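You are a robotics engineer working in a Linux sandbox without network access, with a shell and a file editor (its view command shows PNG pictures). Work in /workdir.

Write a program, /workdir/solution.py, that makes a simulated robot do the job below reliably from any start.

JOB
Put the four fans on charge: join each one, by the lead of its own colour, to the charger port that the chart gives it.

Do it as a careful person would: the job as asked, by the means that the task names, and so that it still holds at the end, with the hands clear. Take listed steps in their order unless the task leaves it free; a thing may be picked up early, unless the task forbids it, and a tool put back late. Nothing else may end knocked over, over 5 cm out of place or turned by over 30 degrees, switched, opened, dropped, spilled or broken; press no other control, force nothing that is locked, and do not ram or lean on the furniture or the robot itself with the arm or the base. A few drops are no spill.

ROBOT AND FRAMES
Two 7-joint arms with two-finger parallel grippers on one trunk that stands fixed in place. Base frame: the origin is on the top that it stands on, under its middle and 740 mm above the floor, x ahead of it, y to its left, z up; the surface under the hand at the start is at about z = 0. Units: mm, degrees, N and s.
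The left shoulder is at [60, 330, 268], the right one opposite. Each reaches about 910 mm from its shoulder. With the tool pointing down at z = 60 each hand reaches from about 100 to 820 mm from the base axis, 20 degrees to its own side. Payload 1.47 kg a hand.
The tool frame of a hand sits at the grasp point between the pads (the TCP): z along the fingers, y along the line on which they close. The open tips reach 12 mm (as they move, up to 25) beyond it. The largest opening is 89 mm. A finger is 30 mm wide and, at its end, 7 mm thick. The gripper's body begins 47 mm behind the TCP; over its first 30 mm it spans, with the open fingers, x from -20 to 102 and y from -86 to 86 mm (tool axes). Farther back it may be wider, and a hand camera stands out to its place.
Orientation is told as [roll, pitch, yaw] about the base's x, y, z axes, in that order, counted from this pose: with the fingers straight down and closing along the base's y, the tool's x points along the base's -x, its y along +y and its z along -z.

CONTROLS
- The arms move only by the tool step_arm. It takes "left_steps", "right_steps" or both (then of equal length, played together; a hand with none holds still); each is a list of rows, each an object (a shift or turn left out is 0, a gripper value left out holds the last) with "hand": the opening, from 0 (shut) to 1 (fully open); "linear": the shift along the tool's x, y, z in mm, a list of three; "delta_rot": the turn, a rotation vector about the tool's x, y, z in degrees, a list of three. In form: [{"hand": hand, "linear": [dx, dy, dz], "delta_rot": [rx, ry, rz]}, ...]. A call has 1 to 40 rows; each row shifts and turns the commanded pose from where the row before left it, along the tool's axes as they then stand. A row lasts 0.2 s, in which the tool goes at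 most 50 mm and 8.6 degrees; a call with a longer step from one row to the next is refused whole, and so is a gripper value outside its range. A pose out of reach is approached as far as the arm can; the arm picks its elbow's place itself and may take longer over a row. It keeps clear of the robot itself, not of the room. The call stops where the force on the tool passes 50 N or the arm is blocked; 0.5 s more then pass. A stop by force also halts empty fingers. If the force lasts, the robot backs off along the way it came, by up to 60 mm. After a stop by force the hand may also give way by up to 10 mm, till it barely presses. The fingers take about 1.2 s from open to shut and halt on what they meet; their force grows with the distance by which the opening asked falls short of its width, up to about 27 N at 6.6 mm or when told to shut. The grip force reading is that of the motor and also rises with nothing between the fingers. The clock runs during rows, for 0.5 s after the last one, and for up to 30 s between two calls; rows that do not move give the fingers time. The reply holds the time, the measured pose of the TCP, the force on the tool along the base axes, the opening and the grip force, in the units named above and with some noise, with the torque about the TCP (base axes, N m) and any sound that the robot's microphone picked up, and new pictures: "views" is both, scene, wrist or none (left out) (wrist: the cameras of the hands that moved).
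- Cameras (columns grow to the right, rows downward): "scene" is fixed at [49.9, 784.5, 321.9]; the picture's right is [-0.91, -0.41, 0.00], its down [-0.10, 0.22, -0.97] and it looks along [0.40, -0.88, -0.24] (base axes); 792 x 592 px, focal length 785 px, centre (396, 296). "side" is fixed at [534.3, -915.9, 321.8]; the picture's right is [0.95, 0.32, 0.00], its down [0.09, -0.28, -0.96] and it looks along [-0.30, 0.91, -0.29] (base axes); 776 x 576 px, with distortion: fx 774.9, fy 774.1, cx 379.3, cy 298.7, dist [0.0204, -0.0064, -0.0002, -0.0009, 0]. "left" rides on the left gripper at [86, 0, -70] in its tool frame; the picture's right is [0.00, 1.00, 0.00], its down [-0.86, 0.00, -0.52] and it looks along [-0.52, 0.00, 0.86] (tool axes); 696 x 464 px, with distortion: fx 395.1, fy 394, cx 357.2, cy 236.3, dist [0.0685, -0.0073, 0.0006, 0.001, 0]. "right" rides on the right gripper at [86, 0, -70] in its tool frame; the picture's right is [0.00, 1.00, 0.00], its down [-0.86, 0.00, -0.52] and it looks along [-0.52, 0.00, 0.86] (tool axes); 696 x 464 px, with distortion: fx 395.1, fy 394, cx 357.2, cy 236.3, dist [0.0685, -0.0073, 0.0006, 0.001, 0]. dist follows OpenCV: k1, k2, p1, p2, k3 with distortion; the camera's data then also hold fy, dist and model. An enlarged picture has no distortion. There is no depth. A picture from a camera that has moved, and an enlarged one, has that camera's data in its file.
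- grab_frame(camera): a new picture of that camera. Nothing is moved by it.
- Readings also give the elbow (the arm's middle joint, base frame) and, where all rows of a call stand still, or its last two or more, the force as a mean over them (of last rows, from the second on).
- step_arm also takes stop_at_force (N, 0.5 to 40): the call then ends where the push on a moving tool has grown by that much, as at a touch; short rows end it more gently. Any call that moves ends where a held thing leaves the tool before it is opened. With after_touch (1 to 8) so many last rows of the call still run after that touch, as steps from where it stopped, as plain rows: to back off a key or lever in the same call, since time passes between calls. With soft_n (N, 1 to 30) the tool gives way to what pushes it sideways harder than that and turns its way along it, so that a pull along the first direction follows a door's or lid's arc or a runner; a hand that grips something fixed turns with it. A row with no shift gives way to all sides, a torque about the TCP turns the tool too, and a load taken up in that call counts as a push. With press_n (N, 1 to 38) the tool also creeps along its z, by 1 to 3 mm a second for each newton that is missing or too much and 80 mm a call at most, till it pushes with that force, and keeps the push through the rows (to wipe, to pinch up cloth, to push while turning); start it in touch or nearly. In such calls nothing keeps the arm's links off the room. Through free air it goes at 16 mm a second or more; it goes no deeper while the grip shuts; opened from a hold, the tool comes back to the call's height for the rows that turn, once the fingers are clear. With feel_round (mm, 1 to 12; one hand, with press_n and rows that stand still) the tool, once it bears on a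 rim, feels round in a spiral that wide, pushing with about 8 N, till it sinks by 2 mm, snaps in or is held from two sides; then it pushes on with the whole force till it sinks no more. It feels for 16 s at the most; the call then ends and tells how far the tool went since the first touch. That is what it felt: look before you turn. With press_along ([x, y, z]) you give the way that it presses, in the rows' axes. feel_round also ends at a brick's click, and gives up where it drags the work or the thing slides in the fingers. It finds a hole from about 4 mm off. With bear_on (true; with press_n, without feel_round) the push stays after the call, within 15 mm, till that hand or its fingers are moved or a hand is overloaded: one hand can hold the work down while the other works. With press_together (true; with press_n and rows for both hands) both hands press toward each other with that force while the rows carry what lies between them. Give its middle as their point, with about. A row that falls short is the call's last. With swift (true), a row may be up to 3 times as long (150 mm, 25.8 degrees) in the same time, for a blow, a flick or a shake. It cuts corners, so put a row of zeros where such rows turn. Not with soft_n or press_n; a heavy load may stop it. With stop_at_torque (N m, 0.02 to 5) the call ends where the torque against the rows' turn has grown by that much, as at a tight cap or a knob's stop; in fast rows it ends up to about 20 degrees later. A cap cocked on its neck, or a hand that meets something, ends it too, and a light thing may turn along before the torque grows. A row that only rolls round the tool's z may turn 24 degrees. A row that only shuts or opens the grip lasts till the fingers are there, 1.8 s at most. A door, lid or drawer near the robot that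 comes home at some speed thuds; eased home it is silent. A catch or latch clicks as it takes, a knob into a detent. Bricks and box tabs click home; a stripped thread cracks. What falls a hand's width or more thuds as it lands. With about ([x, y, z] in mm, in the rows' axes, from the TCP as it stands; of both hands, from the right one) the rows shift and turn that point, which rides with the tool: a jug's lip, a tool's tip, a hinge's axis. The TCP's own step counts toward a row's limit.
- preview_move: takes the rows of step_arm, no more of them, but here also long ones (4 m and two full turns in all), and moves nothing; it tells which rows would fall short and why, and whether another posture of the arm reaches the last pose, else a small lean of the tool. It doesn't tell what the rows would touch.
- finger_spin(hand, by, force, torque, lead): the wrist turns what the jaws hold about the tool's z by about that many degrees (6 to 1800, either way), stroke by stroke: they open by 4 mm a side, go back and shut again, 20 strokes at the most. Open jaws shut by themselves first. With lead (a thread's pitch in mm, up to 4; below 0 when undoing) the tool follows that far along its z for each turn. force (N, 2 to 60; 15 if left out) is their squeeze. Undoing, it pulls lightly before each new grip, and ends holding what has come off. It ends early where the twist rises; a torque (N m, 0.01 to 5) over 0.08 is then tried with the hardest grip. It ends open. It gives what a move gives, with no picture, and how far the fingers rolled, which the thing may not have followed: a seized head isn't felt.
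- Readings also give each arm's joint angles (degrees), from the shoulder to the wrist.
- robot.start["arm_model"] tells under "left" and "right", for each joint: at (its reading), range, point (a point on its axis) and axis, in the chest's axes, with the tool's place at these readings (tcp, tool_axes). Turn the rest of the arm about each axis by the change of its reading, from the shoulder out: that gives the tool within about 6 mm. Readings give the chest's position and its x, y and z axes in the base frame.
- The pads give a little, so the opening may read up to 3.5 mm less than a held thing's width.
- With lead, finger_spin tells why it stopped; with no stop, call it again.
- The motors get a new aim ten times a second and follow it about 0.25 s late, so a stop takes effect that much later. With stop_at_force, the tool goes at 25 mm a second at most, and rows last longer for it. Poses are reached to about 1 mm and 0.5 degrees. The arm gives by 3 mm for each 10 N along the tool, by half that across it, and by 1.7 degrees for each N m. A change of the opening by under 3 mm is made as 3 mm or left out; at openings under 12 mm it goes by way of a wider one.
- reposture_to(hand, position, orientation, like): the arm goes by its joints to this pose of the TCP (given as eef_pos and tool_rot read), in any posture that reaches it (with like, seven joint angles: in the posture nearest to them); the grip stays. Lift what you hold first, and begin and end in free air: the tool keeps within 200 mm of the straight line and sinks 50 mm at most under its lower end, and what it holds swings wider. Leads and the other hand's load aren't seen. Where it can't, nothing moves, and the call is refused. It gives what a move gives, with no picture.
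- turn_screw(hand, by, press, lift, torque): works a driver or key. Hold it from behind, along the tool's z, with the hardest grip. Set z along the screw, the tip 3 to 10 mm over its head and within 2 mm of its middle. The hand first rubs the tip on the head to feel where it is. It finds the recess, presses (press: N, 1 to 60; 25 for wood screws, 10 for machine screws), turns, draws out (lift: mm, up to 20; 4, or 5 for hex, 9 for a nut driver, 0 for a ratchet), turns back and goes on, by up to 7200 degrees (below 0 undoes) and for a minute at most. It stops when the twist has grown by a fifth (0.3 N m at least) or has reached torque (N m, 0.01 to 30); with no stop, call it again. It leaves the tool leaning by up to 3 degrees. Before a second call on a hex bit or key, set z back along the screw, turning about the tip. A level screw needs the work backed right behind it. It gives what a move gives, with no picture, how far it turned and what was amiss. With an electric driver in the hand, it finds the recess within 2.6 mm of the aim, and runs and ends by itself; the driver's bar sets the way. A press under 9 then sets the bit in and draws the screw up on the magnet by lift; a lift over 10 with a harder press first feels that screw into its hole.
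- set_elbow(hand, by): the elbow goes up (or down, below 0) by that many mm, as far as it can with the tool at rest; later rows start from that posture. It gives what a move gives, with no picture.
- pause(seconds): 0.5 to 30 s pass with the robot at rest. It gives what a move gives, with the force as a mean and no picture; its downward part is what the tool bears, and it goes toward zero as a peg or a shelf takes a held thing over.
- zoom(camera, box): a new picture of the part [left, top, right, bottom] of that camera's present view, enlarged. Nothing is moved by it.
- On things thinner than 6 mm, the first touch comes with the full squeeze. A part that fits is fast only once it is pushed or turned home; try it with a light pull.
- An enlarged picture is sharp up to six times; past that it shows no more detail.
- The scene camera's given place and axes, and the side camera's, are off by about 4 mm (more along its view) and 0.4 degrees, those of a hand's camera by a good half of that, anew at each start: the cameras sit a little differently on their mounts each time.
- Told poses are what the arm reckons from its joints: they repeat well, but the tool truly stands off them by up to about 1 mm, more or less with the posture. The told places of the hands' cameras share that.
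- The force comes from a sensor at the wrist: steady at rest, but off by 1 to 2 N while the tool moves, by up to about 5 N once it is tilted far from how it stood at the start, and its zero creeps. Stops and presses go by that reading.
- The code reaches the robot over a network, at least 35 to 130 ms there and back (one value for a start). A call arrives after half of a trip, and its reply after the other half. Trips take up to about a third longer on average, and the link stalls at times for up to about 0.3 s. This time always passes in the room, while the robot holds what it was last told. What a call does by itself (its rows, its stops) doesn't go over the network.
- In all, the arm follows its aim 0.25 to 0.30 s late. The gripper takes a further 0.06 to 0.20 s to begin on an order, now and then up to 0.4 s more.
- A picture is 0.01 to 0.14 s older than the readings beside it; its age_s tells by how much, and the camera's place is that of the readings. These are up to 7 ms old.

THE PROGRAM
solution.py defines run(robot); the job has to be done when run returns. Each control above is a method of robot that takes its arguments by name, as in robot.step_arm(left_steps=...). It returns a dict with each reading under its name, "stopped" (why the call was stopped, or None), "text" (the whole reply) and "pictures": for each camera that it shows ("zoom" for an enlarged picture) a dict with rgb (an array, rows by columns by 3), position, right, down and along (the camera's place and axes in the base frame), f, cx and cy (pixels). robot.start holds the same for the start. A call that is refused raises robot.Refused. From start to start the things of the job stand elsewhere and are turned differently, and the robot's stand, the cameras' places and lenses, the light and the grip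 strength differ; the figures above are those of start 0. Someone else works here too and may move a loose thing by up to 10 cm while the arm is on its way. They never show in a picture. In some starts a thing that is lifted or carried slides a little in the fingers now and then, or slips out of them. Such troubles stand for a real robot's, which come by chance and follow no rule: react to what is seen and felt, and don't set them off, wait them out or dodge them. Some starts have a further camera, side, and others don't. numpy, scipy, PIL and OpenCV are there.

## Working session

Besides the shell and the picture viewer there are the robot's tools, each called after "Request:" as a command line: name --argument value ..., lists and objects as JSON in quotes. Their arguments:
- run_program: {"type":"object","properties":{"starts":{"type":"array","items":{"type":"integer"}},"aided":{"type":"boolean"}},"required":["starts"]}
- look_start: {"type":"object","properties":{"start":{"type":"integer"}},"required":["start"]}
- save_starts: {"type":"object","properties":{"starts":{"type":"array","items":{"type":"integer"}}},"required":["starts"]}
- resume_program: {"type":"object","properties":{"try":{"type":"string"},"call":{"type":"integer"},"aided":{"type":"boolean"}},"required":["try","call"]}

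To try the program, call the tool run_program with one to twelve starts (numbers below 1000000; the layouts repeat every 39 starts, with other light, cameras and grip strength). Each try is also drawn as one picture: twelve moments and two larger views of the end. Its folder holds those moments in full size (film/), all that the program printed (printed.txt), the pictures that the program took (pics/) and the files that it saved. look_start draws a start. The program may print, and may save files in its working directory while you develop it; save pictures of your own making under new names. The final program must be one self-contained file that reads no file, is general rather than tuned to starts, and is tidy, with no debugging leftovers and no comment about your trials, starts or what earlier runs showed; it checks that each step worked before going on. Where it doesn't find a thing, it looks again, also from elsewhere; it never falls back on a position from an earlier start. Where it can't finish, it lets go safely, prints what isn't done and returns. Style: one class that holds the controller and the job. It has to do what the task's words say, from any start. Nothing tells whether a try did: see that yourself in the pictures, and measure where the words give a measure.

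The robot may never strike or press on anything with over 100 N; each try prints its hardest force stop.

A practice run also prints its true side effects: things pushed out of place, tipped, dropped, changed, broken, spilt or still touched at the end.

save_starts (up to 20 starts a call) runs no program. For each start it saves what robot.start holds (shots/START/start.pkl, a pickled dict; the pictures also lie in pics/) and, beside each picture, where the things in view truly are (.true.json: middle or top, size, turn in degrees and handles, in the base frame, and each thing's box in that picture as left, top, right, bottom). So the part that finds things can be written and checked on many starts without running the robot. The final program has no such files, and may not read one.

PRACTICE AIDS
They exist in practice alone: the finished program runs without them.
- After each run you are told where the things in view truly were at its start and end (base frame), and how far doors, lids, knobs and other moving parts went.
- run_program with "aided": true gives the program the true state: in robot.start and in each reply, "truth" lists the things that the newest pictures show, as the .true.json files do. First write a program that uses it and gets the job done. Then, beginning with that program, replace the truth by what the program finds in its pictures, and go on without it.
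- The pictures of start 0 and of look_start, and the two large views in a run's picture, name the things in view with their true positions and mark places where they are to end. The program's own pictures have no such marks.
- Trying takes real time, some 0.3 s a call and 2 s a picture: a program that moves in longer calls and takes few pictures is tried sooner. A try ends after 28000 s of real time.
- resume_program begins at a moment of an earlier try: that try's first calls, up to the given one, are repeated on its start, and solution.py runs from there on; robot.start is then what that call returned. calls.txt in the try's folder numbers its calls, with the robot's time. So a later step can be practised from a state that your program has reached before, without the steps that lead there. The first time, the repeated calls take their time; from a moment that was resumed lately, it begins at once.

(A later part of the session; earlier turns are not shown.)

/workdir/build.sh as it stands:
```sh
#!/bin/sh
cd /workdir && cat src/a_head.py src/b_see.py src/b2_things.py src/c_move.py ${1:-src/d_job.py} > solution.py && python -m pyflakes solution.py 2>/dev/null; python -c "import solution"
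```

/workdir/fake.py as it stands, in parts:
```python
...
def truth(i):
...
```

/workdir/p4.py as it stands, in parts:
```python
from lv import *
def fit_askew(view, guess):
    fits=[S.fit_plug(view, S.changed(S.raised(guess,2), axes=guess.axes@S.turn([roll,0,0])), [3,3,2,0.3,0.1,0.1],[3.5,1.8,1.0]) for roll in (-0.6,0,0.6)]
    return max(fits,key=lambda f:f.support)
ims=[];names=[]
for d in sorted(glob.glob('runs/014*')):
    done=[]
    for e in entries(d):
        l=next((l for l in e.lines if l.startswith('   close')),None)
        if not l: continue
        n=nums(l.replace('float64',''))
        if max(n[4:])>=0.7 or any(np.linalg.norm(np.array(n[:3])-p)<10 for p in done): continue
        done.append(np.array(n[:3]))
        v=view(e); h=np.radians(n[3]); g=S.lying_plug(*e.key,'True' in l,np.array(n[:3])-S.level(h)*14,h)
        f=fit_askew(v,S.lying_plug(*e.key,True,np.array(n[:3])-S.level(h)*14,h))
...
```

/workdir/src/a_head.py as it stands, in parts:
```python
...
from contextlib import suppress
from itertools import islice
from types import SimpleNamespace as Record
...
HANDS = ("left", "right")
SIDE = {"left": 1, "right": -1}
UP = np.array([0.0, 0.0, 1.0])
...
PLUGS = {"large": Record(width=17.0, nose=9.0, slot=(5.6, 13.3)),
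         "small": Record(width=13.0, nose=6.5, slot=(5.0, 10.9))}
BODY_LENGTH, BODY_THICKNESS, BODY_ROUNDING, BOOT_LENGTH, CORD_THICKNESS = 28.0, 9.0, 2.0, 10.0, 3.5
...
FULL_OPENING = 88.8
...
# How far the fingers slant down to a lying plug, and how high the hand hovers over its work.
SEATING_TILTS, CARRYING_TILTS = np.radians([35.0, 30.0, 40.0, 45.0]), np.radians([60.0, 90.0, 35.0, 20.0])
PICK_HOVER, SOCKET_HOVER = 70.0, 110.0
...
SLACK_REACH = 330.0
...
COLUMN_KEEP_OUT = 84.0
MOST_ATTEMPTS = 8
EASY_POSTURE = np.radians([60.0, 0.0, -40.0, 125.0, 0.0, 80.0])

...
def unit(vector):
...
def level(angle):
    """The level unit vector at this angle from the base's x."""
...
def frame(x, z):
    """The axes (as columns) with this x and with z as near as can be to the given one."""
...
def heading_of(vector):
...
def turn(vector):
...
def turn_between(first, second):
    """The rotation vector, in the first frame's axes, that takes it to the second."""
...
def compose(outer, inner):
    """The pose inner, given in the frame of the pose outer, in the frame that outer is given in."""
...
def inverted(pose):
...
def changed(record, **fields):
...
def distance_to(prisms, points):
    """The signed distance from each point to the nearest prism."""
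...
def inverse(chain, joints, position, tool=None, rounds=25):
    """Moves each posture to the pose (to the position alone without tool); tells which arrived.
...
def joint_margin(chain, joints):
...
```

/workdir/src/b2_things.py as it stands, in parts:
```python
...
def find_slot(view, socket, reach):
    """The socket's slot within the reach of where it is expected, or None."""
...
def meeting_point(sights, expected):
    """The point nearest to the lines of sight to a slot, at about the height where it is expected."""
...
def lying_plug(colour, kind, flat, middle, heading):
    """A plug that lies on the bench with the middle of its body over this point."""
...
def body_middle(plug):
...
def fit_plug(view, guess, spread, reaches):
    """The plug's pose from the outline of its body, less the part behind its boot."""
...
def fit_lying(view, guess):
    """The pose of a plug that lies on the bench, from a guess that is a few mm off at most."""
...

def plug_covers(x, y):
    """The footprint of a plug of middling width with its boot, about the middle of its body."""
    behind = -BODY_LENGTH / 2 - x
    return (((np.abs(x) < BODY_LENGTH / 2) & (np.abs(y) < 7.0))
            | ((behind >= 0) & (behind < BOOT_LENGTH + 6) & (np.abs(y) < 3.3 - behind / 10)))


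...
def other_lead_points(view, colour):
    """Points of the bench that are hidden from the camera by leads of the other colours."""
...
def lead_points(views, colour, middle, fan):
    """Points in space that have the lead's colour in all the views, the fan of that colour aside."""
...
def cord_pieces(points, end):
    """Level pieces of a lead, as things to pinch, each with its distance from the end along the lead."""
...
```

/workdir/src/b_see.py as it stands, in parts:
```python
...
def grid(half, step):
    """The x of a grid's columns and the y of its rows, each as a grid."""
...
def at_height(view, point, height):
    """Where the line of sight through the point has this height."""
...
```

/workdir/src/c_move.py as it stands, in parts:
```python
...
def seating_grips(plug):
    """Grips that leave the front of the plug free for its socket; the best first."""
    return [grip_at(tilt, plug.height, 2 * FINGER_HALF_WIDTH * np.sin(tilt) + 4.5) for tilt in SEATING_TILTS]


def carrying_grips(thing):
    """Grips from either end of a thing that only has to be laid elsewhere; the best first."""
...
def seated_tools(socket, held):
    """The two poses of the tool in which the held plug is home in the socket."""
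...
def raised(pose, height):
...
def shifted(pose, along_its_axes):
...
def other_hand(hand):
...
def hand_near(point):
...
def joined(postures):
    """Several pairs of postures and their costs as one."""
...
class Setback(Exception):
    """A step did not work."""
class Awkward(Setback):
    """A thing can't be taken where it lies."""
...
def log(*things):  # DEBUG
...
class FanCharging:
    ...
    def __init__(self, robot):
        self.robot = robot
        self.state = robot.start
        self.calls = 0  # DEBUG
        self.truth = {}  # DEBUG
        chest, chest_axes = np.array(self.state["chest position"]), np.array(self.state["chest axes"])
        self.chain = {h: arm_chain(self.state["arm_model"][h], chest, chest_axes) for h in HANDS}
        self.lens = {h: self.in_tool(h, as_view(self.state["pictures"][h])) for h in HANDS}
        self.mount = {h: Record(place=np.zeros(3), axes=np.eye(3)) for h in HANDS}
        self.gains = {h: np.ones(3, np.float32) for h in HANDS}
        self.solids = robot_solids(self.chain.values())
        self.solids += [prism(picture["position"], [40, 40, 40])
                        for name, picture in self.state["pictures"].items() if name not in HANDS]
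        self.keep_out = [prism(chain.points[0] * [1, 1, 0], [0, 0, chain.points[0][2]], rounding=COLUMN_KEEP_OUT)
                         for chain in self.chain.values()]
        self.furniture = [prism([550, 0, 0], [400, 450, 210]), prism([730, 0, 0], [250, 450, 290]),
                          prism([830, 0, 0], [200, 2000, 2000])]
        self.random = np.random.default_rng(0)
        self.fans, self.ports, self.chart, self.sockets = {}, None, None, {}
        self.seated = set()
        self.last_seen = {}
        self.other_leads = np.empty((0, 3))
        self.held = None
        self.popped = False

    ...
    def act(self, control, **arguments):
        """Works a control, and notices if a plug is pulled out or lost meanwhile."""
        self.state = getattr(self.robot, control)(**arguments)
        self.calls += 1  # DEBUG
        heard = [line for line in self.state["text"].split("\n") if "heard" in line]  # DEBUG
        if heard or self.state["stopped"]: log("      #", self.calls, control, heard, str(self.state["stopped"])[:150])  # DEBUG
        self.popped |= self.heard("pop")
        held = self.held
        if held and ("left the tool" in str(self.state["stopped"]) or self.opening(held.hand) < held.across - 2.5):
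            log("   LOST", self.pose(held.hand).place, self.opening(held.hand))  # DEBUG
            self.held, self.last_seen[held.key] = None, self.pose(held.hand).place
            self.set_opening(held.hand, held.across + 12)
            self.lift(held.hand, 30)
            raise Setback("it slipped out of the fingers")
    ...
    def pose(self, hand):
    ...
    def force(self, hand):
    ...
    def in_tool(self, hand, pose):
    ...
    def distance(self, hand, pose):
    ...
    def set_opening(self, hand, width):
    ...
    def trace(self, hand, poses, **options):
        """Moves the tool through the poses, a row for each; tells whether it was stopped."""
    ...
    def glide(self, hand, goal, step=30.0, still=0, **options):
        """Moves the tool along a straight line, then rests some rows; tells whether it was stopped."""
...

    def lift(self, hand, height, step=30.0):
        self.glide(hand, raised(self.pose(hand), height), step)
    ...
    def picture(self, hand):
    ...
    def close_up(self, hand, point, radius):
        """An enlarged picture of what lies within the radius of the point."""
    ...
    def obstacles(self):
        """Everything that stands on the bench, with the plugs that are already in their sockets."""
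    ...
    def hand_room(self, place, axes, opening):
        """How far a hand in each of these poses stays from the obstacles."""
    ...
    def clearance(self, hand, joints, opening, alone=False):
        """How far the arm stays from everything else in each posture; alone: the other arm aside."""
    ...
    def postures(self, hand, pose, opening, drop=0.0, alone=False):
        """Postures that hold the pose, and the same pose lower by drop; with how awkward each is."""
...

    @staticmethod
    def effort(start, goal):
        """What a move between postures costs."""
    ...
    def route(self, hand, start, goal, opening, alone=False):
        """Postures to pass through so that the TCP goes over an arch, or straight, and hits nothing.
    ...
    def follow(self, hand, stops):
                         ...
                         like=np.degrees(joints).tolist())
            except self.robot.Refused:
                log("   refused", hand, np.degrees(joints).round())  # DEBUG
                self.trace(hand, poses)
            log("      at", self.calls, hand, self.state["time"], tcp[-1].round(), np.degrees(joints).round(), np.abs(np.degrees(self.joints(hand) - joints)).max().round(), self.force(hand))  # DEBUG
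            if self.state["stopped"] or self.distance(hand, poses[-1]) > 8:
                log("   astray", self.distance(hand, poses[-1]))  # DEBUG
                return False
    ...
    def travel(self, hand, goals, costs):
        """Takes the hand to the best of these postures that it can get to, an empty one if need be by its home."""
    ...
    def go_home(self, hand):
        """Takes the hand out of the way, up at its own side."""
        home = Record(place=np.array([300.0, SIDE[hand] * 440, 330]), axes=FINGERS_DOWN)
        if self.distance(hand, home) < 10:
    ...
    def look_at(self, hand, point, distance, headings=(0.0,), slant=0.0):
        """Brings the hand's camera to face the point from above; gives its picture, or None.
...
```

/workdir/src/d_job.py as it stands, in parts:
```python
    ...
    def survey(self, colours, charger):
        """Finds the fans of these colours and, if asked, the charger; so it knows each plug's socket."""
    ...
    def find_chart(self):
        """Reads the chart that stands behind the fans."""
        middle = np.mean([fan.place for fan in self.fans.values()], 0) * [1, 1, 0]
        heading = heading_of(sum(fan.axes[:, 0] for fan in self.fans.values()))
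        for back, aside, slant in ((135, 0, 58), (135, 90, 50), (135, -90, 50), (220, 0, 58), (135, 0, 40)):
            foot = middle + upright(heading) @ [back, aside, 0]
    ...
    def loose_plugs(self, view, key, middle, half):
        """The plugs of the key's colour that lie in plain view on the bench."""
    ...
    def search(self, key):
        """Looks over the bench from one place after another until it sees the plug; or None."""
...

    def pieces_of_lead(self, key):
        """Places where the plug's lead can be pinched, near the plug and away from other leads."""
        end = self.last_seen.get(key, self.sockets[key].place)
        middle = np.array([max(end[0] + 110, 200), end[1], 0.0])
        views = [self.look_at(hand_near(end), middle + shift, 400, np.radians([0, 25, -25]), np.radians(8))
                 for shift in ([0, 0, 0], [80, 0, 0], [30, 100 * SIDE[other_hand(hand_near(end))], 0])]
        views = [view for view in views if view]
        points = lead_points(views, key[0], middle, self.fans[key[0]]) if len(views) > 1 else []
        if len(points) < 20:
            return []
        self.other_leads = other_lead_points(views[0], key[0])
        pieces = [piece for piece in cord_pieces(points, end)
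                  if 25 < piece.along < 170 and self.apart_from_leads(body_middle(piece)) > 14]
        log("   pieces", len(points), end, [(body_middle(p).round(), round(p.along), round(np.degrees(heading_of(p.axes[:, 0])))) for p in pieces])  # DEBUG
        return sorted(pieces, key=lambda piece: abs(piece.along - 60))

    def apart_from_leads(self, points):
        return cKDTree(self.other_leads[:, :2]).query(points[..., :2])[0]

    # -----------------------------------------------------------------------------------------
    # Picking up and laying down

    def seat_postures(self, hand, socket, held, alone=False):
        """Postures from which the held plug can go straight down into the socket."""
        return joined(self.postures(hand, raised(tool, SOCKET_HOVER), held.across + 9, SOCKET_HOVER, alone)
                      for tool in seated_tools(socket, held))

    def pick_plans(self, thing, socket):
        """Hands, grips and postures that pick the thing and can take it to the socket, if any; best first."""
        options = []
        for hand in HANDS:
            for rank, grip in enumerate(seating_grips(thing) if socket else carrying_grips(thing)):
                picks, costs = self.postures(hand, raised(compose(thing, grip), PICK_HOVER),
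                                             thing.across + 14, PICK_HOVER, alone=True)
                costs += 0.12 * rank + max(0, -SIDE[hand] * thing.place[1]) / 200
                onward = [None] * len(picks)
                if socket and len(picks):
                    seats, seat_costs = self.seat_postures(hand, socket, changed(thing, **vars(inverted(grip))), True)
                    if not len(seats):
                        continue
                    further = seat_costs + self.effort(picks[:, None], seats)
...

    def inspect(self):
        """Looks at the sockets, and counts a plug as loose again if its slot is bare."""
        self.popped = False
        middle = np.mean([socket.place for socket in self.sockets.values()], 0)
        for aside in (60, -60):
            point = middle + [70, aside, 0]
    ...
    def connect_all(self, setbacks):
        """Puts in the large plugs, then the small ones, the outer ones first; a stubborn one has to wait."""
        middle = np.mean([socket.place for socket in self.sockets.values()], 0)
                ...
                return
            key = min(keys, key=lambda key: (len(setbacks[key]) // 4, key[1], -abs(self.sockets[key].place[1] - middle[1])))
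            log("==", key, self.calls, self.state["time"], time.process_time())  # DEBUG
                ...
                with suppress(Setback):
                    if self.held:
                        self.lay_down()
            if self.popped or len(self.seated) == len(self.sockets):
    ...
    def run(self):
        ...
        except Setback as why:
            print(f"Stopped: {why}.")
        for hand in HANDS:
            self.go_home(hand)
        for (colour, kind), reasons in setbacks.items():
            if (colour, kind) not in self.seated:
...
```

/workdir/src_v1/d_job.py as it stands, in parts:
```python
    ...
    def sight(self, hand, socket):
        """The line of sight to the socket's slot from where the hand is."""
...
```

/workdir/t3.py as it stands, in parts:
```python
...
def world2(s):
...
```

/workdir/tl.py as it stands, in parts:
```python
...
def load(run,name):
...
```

```bash
cd /workdir && python - <<'E'
import pickle,numpy as np
for c in ('scene','side'):
    P=np.array([p['pictures'][c]['position'] for s in range(29) for p in [pickle.load(open(f'shots/{s}/start.pkl','rb'))] if c in p['pictures']])
    print(c,len(P),P.min(0).round(),P.max(0).round()); print(P.round().astype(int).tolist())
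E
cp -r src src_v2
python - <<'E'
import re
def sub(f,a,b):
    s=open(f).read(); assert s.count(a)==1,(f,a,s.count(a)); open(f,'w').write(s.replace(a,b))
A,B,C,D='/workdir/src/a_head.py','/workdir/src/b2_things.py','/workdir/src/c_move.py','/workdir/src/d_job.py'
sub(A,"np.radians([35.0, 30.0, 40.0, 45.0])","np.radians([27.0, 32.0, 38.0, 45.0])")
sub(A,"MOST_ATTEMPTS = 8\n","""# Where a slot is felt for, along the direction that the camera measures worst.
PROBES = (0.0, 1.2, -1.2, 2.4, -2.4, 3.6, -3.6)
PROBING_FORCE, SEATING_FORCE = 7.0, 30.0
MOST_ATTEMPTS = 9
""")
sub(B,'''def plug_covers(x, y):''','''def fit_askew(view, guess):
    """A plug that its lead may have rolled or propped up, in the pose that the fingers will roll it to."""
    fit = max((fit_plug(view, changed(guess, axes=guess.axes @ turn([roll, 0, 0])), [3, 3, 2, 0.3, 0.1, 0.1], [3.5, 1.8, 1.0])
               for roll in (0.0, -0.6, 0.6)), key=lambda fit: fit.support)
    middle, axes = body_middle(fit), frame(fit.axes[:, 0], UP)
    flat = guess.flat == (abs(fit.axes[2, 2]) > abs(fit.axes[2, 1]))
    plug = lying_plug(guess.colour, guess.kind, flat, at_height(view, middle, guess.height / 2), heading_of(axes[:, 0]))
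    if abs(axes[2, 0]) > 0.06 or middle[2] > plug.height / 2 + 2:
        plug = changed(plug, place=fit.place - UP * 0.4, axes=axes)
    return changed(plug, support=fit.support)


def plug_covers(x, y):''')
sub(C,"np.sin(tilt) + 4.5)","np.sin(tilt) + 1.8)")
sub(C,"""        self.last_seen = {}
""","""        self.last_seen = {}
        self.mishaps = []
        self.depth_error = dict.fromkeys(HANDS, 0.0)
""")
sub(C,"""        self.calls += 1  # DEBUG
        heard =""","""        self.calls += 1  # DEBUG
        if self.state["time"] > 1100: raise TimeoutError  # DEBUG
        heard =""")
sub(C,"""            except self.robot.Refused:
                log("   refused", hand, np.degrees(joints).round())  # DEBUG
                self.trace(hand, poses)
""","""            except self.robot.Refused:
                import sys; log("   refused", hand, tcp[-1].round(), np.degrees(joints).round(), str(sys.exc_info()[1])[:200])  # DEBUG
                self.trace(hand, poses)
""")
sub(C,"""log("   astray", self.distance(hand, poses[-1]))""","""log("   astray", self.distance(hand, poses[-1]), self.state["text"][:300].replace("\\n", " "))""")
sub(C,"[300.0, SIDE[hand] * 440, 330]","[300.0, SIDE[hand] * 500, 350]")
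sub(C,'''    def lift(self, hand''','''    def settle(self, hand, goal):
        """Moves the tool to the pose, and corrects what it is off sideways."""
        for _ in range(3):
            self.glide(hand, goal, step=8, still=2)
            if np.linalg.norm((self.pose(hand).place - goal.place)[:2]) < 0.35:
                break

    def lift(self, hand''')
sub(C,'''    @staticmethod
    def effort(''','''    def in_straight_reach(self, hand, goals):
        """For each pose, whether the hand gets there along a straight line without hitting anything."""
        chain, now, opening = self.chain[hand], self.pose(hand), self.opening(hand)
        shifts = np.array([goal.place - now.place for goal in goals])
        twists = np.array([turn_between(now.axes, goal.axes) for goal in goals])
        joints, fit = np.tile(self.joints(hand), (len(goals), 1)), np.ones(len(goals), bool)
        least = min(0.0, self.clearance(hand, joints[0], opening) - 0.5)
        for share in np.linspace(0, 1, 13)[1:]:
            joints, arrived = inverse(chain, joints, now.place + share * shifts, now.axes @ turn(share * twists), 8)
            fit &= (arrived & (self.clearance(hand, joints, opening) > least)
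                    & (joint_margin(chain, joints) > 0.03) & (joints[:, 3] < 2.97))
        return fit

    @staticmethod
    def effort(''')
s=open(D).read()
i=s.index("    def pieces_of_lead"); 
head=s[:i]
tail='''    def pieces_of_lead(self, key):
        """Places where the plug's lead can be pinched, near the plug and away from other leads."""
        end = self.last_seen.setdefault(key, self.sockets[key].place)
        middle = np.array([max(end[0] + 80, 200), end[1], 0.0])
        views = [self.look_at(hand_near(end), middle + shift, 400, np.radians([0, 25, -25]), np.radians(8))
                 for shift in ([0, 0, 0], [80, 0, 0], [30, 100 * SIDE[other_hand(hand_near(end))], 0])]
        views = [view for view in views if view]
        points = lead_points(views, key[0], middle, self.fans[key[0]]) if len(views) > 1 else []
        if len(points) < 20:
            return []
        self.other_leads = other_lead_points(views[0], key[0])
        pieces = [piece for piece in cord_pieces(points, end) if 20 < piece.along < 260 and not self.went_wrong(piece)]
        log("   pieces", len(points), end, [(body_middle(p).round(), round(p.along), round(np.degrees(heading_of(p.axes[:, 0])))) for p in pieces])  # DEBUG
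        return sorted(pieces, key=lambda piece: abs(piece.along - 45) + 12 * max(14 - self.apart_from_leads(body_middle(piece)), 0))

    def apart_from_leads(self, points):
        return cKDTree(self.other_leads[:, :2]).query(points[..., :2])[0]

    def went_wrong(self, thing):
        """Whether an earlier attempt at a thing in this place came to nothing."""
        return any(np.linalg.norm(body_middle(thing) - place) < 8 for place in self.mishaps)

    # -----------------------------------------------------------------------------------------
    # Picking up and laying down

    def seat_postures(self, hand, socket, held, alone=False):
        """Postures from which the held plug can go straight down into the socket."""
        return joined(self.postures(hand, raised(tool, SOCKET_HOVER), held.across + 9, SOCKET_HOVER, alone)
                      for tool in seated_tools(socket, held))

    def pick_plans(self, thing, socket):
        """Hands, grips and postures that pick the thing and can take it to the socket, if any; best first."""
        options = []
        for hand in HANDS:
            for rank, grip in enumerate(seating_grips(thing) if socket else carrying_grips(thing)):
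                picks, costs = self.postures(hand, raised(compose(thing, grip), PICK_HOVER),
                                             thing.across + 8, PICK_HOVER, alone=True)
                costs += (0.25 if socket else 0.1) * rank + max(0, -SIDE[hand] * thing.place[1]) / 200
                onward = [None] * len(picks)
                if socket and len(picks):
                    seats, seat_costs = self.seat_postures(hand, socket, changed(thing, **vars(inverted(grip))), True)
                    if not len(seats):
                        continue
                    further = seat_costs + self.effort(picks[:, None], seats)
                    costs, onward = costs + further.min(1), seats[further.argmin(1)]
                options += [(costs[i], hand, grip, picks[i], onward[i]) for i in np.argsort(costs)[:6]]
        for cost, hand, grip, pick, seat in sorted(options, key=lambda option: option[0])[:40]:
            if seat is None or self.route(hand, pick, seat, thing.across, alone=True):
                log("   plan", hand, np.degrees(grip.tilt), cost, np.degrees(pick).round(), seat is not None and np.degrees(seat).round())  # DEBUG
                yield hand, grip, pick

    def look_again(self, hand, key, plug):
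        """The plug as it lies now, seen from close by."""
        self.rest()
        view = self.close_up(hand, body_middle(plug), 36)
        fits = [fit_lying(view, plug)] + self.loose_plugs(view, key, body_middle(plug), (50, 50))
        seen = fit_askew(view, max((fit for fit in fits if fit.kind == plug.kind), key=lambda fit: fit.support))
        log("   close", seen.kind, seen.flat, seen.place, np.degrees(heading_of(seen.axes[:, 0])), np.degrees(seen.axes[2, 0]), seen.support)  # DEBUG
        if seen.support < 0.72:
            self.mishaps.append(body_middle(plug))
            raise Setback("it did not lie where it had been seen")
        self.last_seen[key] = seen.place
        return seen

    def hover_over(self, key, thing, socket):
        """Brings a hand over the thing; tells the hand, its grip, and the thing as it lies now."""
        for _ in range(3):
            for hand, grip, posture in islice(self.pick_plans(thing, socket), 6):
                self.go_home(other_hand(hand))
                self.set_opening(hand, thing.across + 18)
                if self.travel(hand, posture[None], np.zeros(1)):
                    break
            else:
                raise Awkward("no hand can take it where it lies")
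            planned, thing = thing, thing if thing.along else self.look_again(hand, key, thing)
            if (thing.flat == planned.flat and np.linalg.norm(thing.place - planned.place) < 5
                    and thing.axes[:, 0] @ planned.axes[:, 0] > 0.995):
                return hand, grip, thing
        raise Awkward("it did not lie still")

    def straddle(self, hand, grasp, opening):
        """Lowers the open fingers until they touch; tells how far they stay above the grasp."""
        self.set_opening(hand, opening)
        self.settle(hand, raised(grasp, 18))
        if not self.glide(hand, raised(grasp, 5), step=4, stop_at_force=6):
            self.glide(hand, raised(grasp, -5), step=1, stop_at_force=4)
        miss = self.pose(hand).place - grasp.place
        log("   touch", miss, self.force(hand))  # DEBUG
        return miss[2] if np.linalg.norm(miss[:2]) < 3 else np.inf

    def make_room(self, hand):
        """Spreads the fingers while they bear on whatever lies beside a plug, and so drags it away."""
        now = self.pose(hand)
        widths = [width for width in self.opening(hand) + np.arange(4, 40, 4)
                  if self.hand_room(now.place, now.axes, width) > 0]
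        if widths and self.state["stopped"]:
            self.act("step_arm", **{f"{hand}_steps": [{"hand": width / FULL_OPENING, "linear": [0, 0, 0]} for width in widths]},
                     press_n=4, press_along=(-UP @ now.axes).tolist())
        log("   spread", self.pose(hand).place - now.place, self.opening(hand), self.force(hand))  # DEBUG

    def take(self, key, thing, socket=None):
        """Pinches a plug or a piece of its lead and lifts it; with a socket, so that it can go in."""
        for allowed in (5.0,) if thing.along else (1.5, 4.0):
            hand, grip, thing = self.hover_over(key, thing, socket)
            hover, posture, grasp = self.pose(hand), self.joints(hand), compose(thing, grip)
            roomy = thing.along and self.hand_room(grasp.place, grasp.axes, 24) > 0
            if self.straddle(hand, grasp, 24 if roomy else thing.across + 8) < allowed:
                break
            self.picture(hand)  # DEBUG
            self.make_room(hand)
            self.glide(hand, hover, step=15)
        else:
            raise Awkward("something lay in the fingers' way")
        self.lift(hand, 1.5)
        self.set_opening(hand, 0)
        log("   shut", self.pose(hand).place - grasp.place, self.force(hand), self.opening(hand))  # DEBUG
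        if not thing.across - 2.3 < self.opening(hand) < thing.across + 1.5:
            self.picture(hand)  # DEBUG
            self.set_opening(hand, thing.across + 10)
            self.glide(hand, hover, step=15)
            raise Awkward("the fingers did not close on it")
        place = self.in_tool(hand, thing).place * [1, 0, 1]
        self.held = changed(thing, key=key, hand=hand, place=place, axes=grip.axes.T, posture=posture)
        self.lift(hand, PICK_HOVER if socket else 22, step=20)

    def check_hold(self):
        """Measures anew how far along and to the side the plug sits in the fingers."""
        hand = self.held.hand
        guess = compose(self.pose(hand), self.held)
        view = self.close_up(hand, body_middle(guess), 28)
        fit = fit_plug(view, guess, [5, 2, 0.05, 0.002, 0.002, 0.005], [6, 3, 1.5, 0.8, 0.6])
        t = self.truth.get(f"{guess.kind} {guess.colour} plug")  # DEBUG
        log("   tight", compose(inverted(guess), fit).place, fit.support, t and (compose(inverted(fit), Record(place=np.array(t["centre"]), axes=np.eye(3))).place, t["tilt"]))  # DEBUG
        if fit.support > 0.55:
            self.held = self.in_tool(hand, fit)

    def free_spots(self):
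        """Where to move the hand so that the plug comes to lie well, with the plug there; the best first.

        A plug that is drawn by its lead trails straight behind the hand.
        """
        held, anchor, now = self.held, self.anchor(self.held.key), self.pose(self.held.hand)
        xs, ys = grid((210, 540), 30)
        middles = np.stack([xs + 340, ys, 0 * xs], -1).reshape(-1, 3)
        spots = []
        for heading in np.radians(np.arange(0, 360, 20)):
            plug = lying_plug(*held.key, held.flat, np.zeros(3), heading)
            tools = [compose(plug, grip) for grip in seating_grips(plug)[::2]]
            room = np.minimum(np.max([self.hand_room(middles + tool.place + UP * 3, tool.axes, 30) for tool in tools], 0),
                              distance_to(self.obstacles(), middles + plug.place) - 20)
            if held.along:
                rest = changed(now, place=-level(heading) * (held.along - BODY_LENGTH / 2))
                trail = (self.last_seen[held.key] - middles) * [1, 1, 0]
                usable = trail @ level(heading) > np.maximum(0.95 * np.linalg.norm(trail, axis=1), 40)
            else:
                rest = compose(plug, inverted(held))
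                usable = self.hand_room(middles + rest.place, rest.axes, held.across + 9) > 0
            places = (middles + rest.place) * [1, 1, 0] + UP * now.place[2]
            natural = level(np.pi)
            if anchor is not None:
                reach = max(SLACK_REACH - held.along, np.linalg.norm(now.place - anchor))
                usable &= np.linalg.norm(places - anchor, axis=1) < reach
                natural = unit((middles - anchor) * [1, 1, 0])
            costs = (np.linalg.norm(places - now.place, axis=1) / 250 - 0.7 * natural @ level(heading)
                     + 0.3 * np.linalg.norm(turn_between(now.axes, rest.axes)) + np.maximum(40 - room, 0) / 25
                     + np.maximum(35 - self.apart_from_leads(middles), 0) / 20 + self.random.uniform(0, 0.3, len(room)))
            spots += [(costs[i], changed(rest, place=places[i]), changed(plug, place=plug.place + middles[i]))
                      for i in np.flatnonzero(usable & (room > 5))]
        spots = [spot[1:] for spot in sorted(spots, key=lambda spot: spot[0])[:400]]
        return list(compress(spots, self.in_straight_reach(held.hand, [tool for tool, _ in spots]))) if spots else []

    def best_spot(self):
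        """The hand's pose and the plug's at the best free spot from which it could go to its socket, or None."""
        spots, unfit = self.free_spots(), []
        for tool, plug in spots:
            if len(unfit) < 14 and not any(np.linalg.norm(plug.place - other.place) < 65
                                           and plug.axes[:, 0] @ other.axes[:, 0] > 0.9 for other in unfit):
                if any(self.pick_plans(plug, self.sockets[self.held.key])):
                    return tool, plug
                unfit.append(plug)
        log("   no good spot", len(spots))  # DEBUG
        return spots[0] if spots else None

    def lay_down(self):
        """Moves what is held, low over the bench, to a free spot and lets it go there."""
        held, hand = self.held, self.held.hand
        spot = self.best_spot()
        if spot is None:
            self.lift(hand, 50)
            spot = self.best_spot()
        if spot:
            tool, plug = spot
            log("   lay", plug.place, np.degrees(heading_of(plug.axes[:, 0])), tool.place)  # DEBUG
            self.glide(hand, tool, step=5, stop_at_force=5)
            self.last_seen[held.key] = plug.place
            log("   laid", self.pose(hand).place - tool.place, self.force(hand))  # DEBUG
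        now = self.pose(hand)
        drops = np.arange(0.0, 400, 3)
        blocked = self.hand_room(now.place - np.outer(drops, UP), now.axes, held.across + 9) < 0
        self.glide(hand, raised(now, -min(drops[blocked].min(initial=400), now.place[2])), step=3, stop_at_force=4)
        self.lift(hand, 1.5)
        self.let_go(0, PICK_HOVER)

    def let_go(self, back, up):
        """Opens the fingers, draws them back along themselves and lifts the hand."""
        held, self.held = self.held, None
        self.set_opening(held.hand, held.across + 9)
        withdrawn = shifted(self.pose(held.hand), [0, 0, -back])
        self.glide(held.hand, withdrawn, step=15)
        self.glide(held.hand, raised(withdrawn, up), step=25)

    # -----------------------------------------------------------------------------------------
    # Putting a plug in

    def over(self, socket, height, offset=0.0):
        """The tool's pose that has the held plug so high over its home, turned as it is now.

        The offset lies along the camera's depth.
        """
        axes, held = self.pose(self.held.hand).axes, shifted(self.held, [0, 0, -offset])
        return raised(max(seated_tools(socket, held), key=lambda tool: np.trace(axes.T @ tool.axes)), height)

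    def locate(self, socket):
        """The socket where the lines of sight to its slot meet, or None."""
        hand, sights, found = self.held.hand, [], socket
        for height, aside in ((SOCKET_HOVER, 0), (40, 0), (75, 25), (75, -25)):
            self.glide(hand, shifted(self.over(found, height), [0, aside, 0]), still=2)
            reach = 4 if any(sight.support > 0.85 for sight in sights) else 12
            view = self.close_up(hand, found.place, reach + 12)
            slot = find_slot(view, found, reach)
            log("   slot", slot and (slot.place, np.degrees(heading_of(slot.axes[:, 0])).round(1), slot.contrast.round(2), slot.support.round(2)))  # DEBUG
            if slot:
                sights.append(changed(slot, ray=unit(slot.place - view.place)))
                best = max(sights, key=lambda sight: sight.support)
                sights = [sight for sight in sights if np.linalg.norm(sight.place - best.place) < 3]
                found = changed(slot if slot.support > 0.85 else found, place=meeting_point(sights, socket.place))
            if sum(sight.support for sight in sights) > 1.65:
                break
        log("   socket", found.place)  # DEBUG
        return found if sights else None

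    def brush(self, socket):
        """Sweeps the plug's nose crosswise just over the slot, to clear a lead that lies on it."""
        hand, skim = self.held.hand, self.over(socket, PLUGS[socket.kind].nose + 1.5)
        for way in ([7, 8, 0], [7, -8, 0]):
            start, end = (changed(skim, place=skim.place + sign * socket.axes @ way) for sign in (1, -1))
            self.glide(hand, raised(start, 10))
            if not self.glide(hand, start, step=2, stop_at_force=3):
                self.glide(hand, end, step=3, stop_at_force=4)
            self.lift(hand, 10)

    def feed(self, depth, unloaded):
        """Moves the held plug down by so much while giving way sideways; tells the push on it then."""
        hand, now = self.held.hand, self.pose(self.held.hand)
        give = np.clip(0.2 * (self.force(hand) - unloaded), -0.7, 0.7)
        self.glide(hand, changed(now, place=now.place + [give[0], give[1], -depth]), still=2)
        log("      feed", depth, self.pose(hand).place - self.aim.place, self.force(hand) - unloaded, "SNAP" * self.heard("snap"))  # DEBUG
        return (self.force(hand) - unloaded)[2]

    def push(self, socket, offset, height):
        """Feels from this height over the rim whether the nose enters, and if so pushes it home.

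        A socket yields under the nose and its rim does not. Tells whether the plug snapped in, and
        how high over the rim it first met something.
        """
        hand, rim = self.held.hand, self.over(socket, PLUGS[socket.kind].nose, offset)
        self.aim = self.over(socket, 0)  # DEBUG
        self.settle(hand, raised(rim, height))
        unloaded, pushes, heights, snapped = self.force(hand), [0.0], [height], False
        log("   push", offset, self.pose(hand).place - self.aim.place)  # DEBUG

        def height_at(push):
            return np.interp(push, np.maximum.accumulate(pushes), heights)

        while not snapped and pushes[-1] < SEATING_FORCE and len(pushes) < 45:
            firm = max(pushes) > PROBING_FORCE
            if firm and height_at(2.0) - height_at(PROBING_FORCE) < 1.0:
                break
            pushes.append(self.feed(2.0 if firm or heights[-1] > 3 and max(pushes) < 1 else 1.0, unloaded))
            heights.append(self.pose(hand).place[2] - rim.place[2])
            snapped = self.heard("snap")
        push = pushes[-1]
        for _ in range(20):
            if push < 1.5 and (snapped or self.pose(hand).place[2] > rim.place[2] + max(height_at(2.0), 0) + 1):
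                break
            push = self.feed(-np.clip(0.3 * push, 1.0 if snapped else 2.0, 4.0), unloaded)
        log("   pushed", offset, snapped, height_at(2.0), height_at(2.0) - height_at(PROBING_FORCE), max(pushes), heights[-1], self.pose(hand).place - self.aim.place)  # DEBUG
        return snapped, height_at(2.0)

    def seat(self, socket):
        """Feels for the slot around where it was seen; tells whether the plug snapped in."""
        hand, height, brushes = self.held.hand, 6.0, 2
        offsets = [self.depth_error[hand] + probe for probe in PROBES]
        self.glide(hand, self.over(socket, 24, offsets[0]), step=15)
        while offsets:
            snapped, met = self.push(socket, offsets[0], height)
            if snapped:
                found = (self.pose(hand).place - self.over(socket, 0).place) @ compose(self.pose(hand), self.held).axes[:, 2]
                self.depth_error[hand] += 0.6 * np.clip(found - self.depth_error[hand], -2, 2)
                log("   depth", found, self.depth_error)  # DEBUG
                return True
            if met > 2.2 and brushes:
                self.picture(hand)  # DEBUG
                self.brush(socket)
                brushes -= 1
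            else:
                height = max(met, 0) + 2
                offsets.pop(0)
        self.picture(hand)  # DEBUG
        return False

    def insert(self, key):
        """Takes the held plug to its socket, pushes it home and lets go."""
        hand = self.held.hand
        self.check_hold()
        if not self.travel(hand, *self.seat_postures(hand, self.sockets[key], self.held)):
            raise Setback("its socket could not be reached")
        socket = self.locate(self.sockets[key])
        if socket is None:
            self.put_back()
            self.survey([key[0]] if key[1] == "small" else [], charger=key[1] == "large")
            raise Setback("its socket was not where it had been")
        self.check_hold()
        if not self.seat(socket):
            raise Setback("it did not snap in")
        self.sockets[key] = socket
        self.seated.add(key)
        self.let_go(55, 65)

    def put_back(self):
        """Takes the held plug back to where it was picked, and lays it down near there."""
        hand = self.held.hand
        self.lift(hand, max(170 - self.pose(hand).place[2], 0))
        self.travel(hand, self.held.posture[None], np.zeros(1))
        self.lay_down()

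    # -----------------------------------------------------------------------------------------
    # The job

    def bring_out(self, key, plug):
        """Lays a plug that lies awkwardly or out of sight elsewhere, taking it by any grip or by its lead."""
        def things():
            if plug and not self.went_wrong(plug):
                yield plug
            yield from self.pieces_of_lead(key)

        for thing in things():
            self.mishaps.append(body_middle(thing))
            with suppress(Awkward):
                self.take(key, thing)
                return self.lay_down()

    def connect(self, key):
        """Makes one attempt to put the plug into its socket."""
        plug = self.search(key)
        try:
            if plug is None or self.went_wrong(plug):
                raise Awkward("it was not found" if plug is None else "it could not be taken")
            self.take(key, plug, self.sockets[key])
        except Awkward as why:
            log("   awkward", why)  # DEBUG
            self.bring_out(key, plug)
            raise
        self.insert(key)

'''
j=s.index("    def inspect(self)")
rest=s[j:]
rest=rest.replace('''Puts in the large plugs, then the small ones, the outer ones first; a stubborn one has to wait.''','''Joins lead after lead, those of the inner fans first and each at its fan first; a stubborn plug has to wait.''')
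rest=rest.replace('''middle = np.mean([socket.place for socket in self.sockets.values()], 0)
        while True:''','''middle = np.mean([fan.place for fan in self.fans.values()], 0)
        off_middle = {colour: np.linalg.norm(fan.place - middle) for colour, fan in self.fans.items()}
        while True:''')
rest=rest.replace("(len(setbacks[key]) // 4, key[1], -abs(self.sockets[key].place[1] - middle[1]))",'(len(setbacks[key]) // 3, off_middle[key[0]], key[1] == "large")')
rest=rest.replace('''                    if self.held:
                        self.lay_down()''','''                    if self.held:
                        self.put_back()''')
rest=rest.replace('''            print(f"Stopped: {why}.")
''','''            print(f"Stopped: {why}.")
        except TimeoutError:  # DEBUG
            return print("TIMEOUT", [(c[0] + k[0], (c, k) in self.seated, [w[:18] for w in r]) for (c, k), r in setbacks.items() if len(r) > 1 or (c, k) not in self.seated])  # DEBUG
''')
open(D,'w').write(head+tail+rest)
sub(A,"from itertools import islice","from itertools import compress, islice")
E
./build.sh
```

```text
scene 29 [ -67. -988.  314.] [655. 982. 563.]
[[50, 784, 322], [655, 908, 317], [102, -812, 318], [106, -791, 360], [3, 862, 466], [561, 696, 520], [632, 901, 507], [54, -767, 394], [-58, -885, 339], [112, -751, 563], [108, -988, 344], [92, 789, 319], [20, 982, 418], [53, -831, 383], [619, 742, 454], [-2, -838, 319], [451, 870, 357], [129, 780, 413], [130, -797, 540], [342, -906, 333], [109, -816, 553], [279, 950, 406], [611, -872, 327], [-67, 935, 314], [74, 803, 357], [94, 789, 527], [173, -783, 429], [88, -790, 443], [9, 926, 437]]
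side 29 [-184. -916.  314.] [ 644.  786. 1364.]
[[534, -916, 322], [97, -12, 1107], [82, -16, 1053], [-44, 22, 1029], [16, 84, 1066], [22, -45, 1152], [85, 256, 1098], [128, 115, 1072], [644, 786, 372], [47, 482, 1123], [374, 765, 344], [-184, -242, 1342], [186, 141, 1107], [99, -88, 1052], [57, -252, 1036], [30, -60, 1056], [-77, -209, 1108], [17, -256, 998], [-171, -151, 1364], [83, 268, 1085], [56, 30, 1063], [-129, 239, 1022], [7, -524, 881], [326, -708, 314], [89, -523, 1121], [-13, 69, 1040], [-46, 11, 1019], [205, 155, 1113], [28, 105, 1064]]
```

```bash
cd /workdir && python - <<'E'
s=open('src/d_job.py').read()
s=s.replace("while not snapped and pushes[-1] < SEATING_FORCE and len(pushes) < 45:","while not snapped and pushes[-1] < SEATING_FORCE and heights[-1] > -15 and len(pushes) < 45:")
open('src/d_job.py','w').write(s)
E
./build.sh; grep -h inspect runs/014_*/log.txt | sed -E 's/np.float(32|64)//g' | cut -c1-80 | awk '{print $2,$3,$4,$5}' | tr -d "(),'" | awk '{printf "%s%s:%.2f,%.2f ", substr($1,1,1),substr($2,1,1),$3,$4}'; echo; cat > p6.py <<'E'
from t3 import *
for s in range(29):
    j,P,x0,yc=world2(s); o=f'{s:2d}'; t=time.time()
    for c in ('teal','yellow','pink','blue'):
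        key=(c,'small')
        pl=next(j.pick_plans(P[key],j.sockets[key]),None)
        o+=f' {c[0]}:'+(f'{pl[0][0]}{np.degrees(pl[1].tilt):.0f}' if pl else f'NONE{P[key].place[:2].round()}')
        j.seated|={key,(c,'large')}
    print(o,round(time.time()-t),flush=True)
E
python p6.py
```

```text
tl:0.65,1.00 yl:0.09,0.54 yl:0.00,0.00 tl:0.64,1.00 yl:0.09,0.55 yl:0.00,0.00 bs:0.00,0.00 ps:0.00,0.00 ts:0.00,0.00 yl:0.70,1.00 bs:0.00,0.00 ps:0.00,0.00 ts:0.00,0.00 bl:0.00,0.00 bs:0.00,0.00 pl:0.00,0.00 ps:0.00,0.00 tl:0.00,0.00 ts:0.00,0.00 yl:0.00,0.00 ys:0.00,0.00 bl:0.00,0.00 bs:0.00,0.00 pl:0.00,0.00 ps:0.00,0.00 tl:0.00,0.00 ts:0.00,0.00 yl:0.00,0.00 ys:0.00,0.00 bl:0.00,0.00 pl:0.69,1.00 ps:0.00,0.00 tl:0.00,0.00 yl:0.00,0.00 bl:0.00,0.00 ps:0.00,0.00 tl:0.00,0.00 yl:0.00,0.00 
 0 t:l38 y:r45 p:l27 b:r27 5
 1 t:l27 y:r27 p:l27 b:r27 8
 2 t:l27 y:r32 p:l27 b:r27 7
 3 t:l27 y:r27 p:l27 b:r27 8
 4 t:l27 y:r45 p:l27 b:r27 5
 5 t:l27 y:r27 p:l27 b:r27 6
 6 t:l32 y:r27 p:l27 b:r27 5
 7 t:l27 y:r27 p:l27 b:r27 7
 8 t:l45 y:r32 p:l27 b:r27 5
 9 t:l27 y:r27 p:l27 b:r27 6
10 t:l38 y:r27 p:l27 b:r27 6
11 t:l45 y:r27 p:l27 b:r27 7
12 t:l27 y:r27 p:l27 b:r27 10
13 t:l27 y:r27 p:l27 b:r27 5
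14 t:l38 y:r27 p:l27 b:r27 5
15 t:l38 y:r27 p:l27 b:r27 4
16 t:l32 y:r38 p:l27 b:r27 5
17 t:l45 y:r27 p:l27 b:r27 7
18 t:l32 y:r27 p:l27 b:r27 6
19 t:l45 y:r27 p:l27 b:r27 5
20 t:l27 y:r38 p:l27 b:r27 6
21 t:l38 y:r27 p:NONE[ 48. 415.] b:NONE[ 106. -245.] 3
22 t:l27 y:r27 p:l27 b:r27 6
23 t:NONE[368. 419.] y:r27 p:l27 b:r27 6
24 t:l27 y:r27 p:l27 b:r27 5
25 t:l27 y:r32 p:l27 b:r27 6
26 t:l27 y:r27 p:l27 b:r27 8
27 t:l27 y:r27 p:l27 b:r27 7
28 t:l32 y:r27 p:l27 b:r27 6
```

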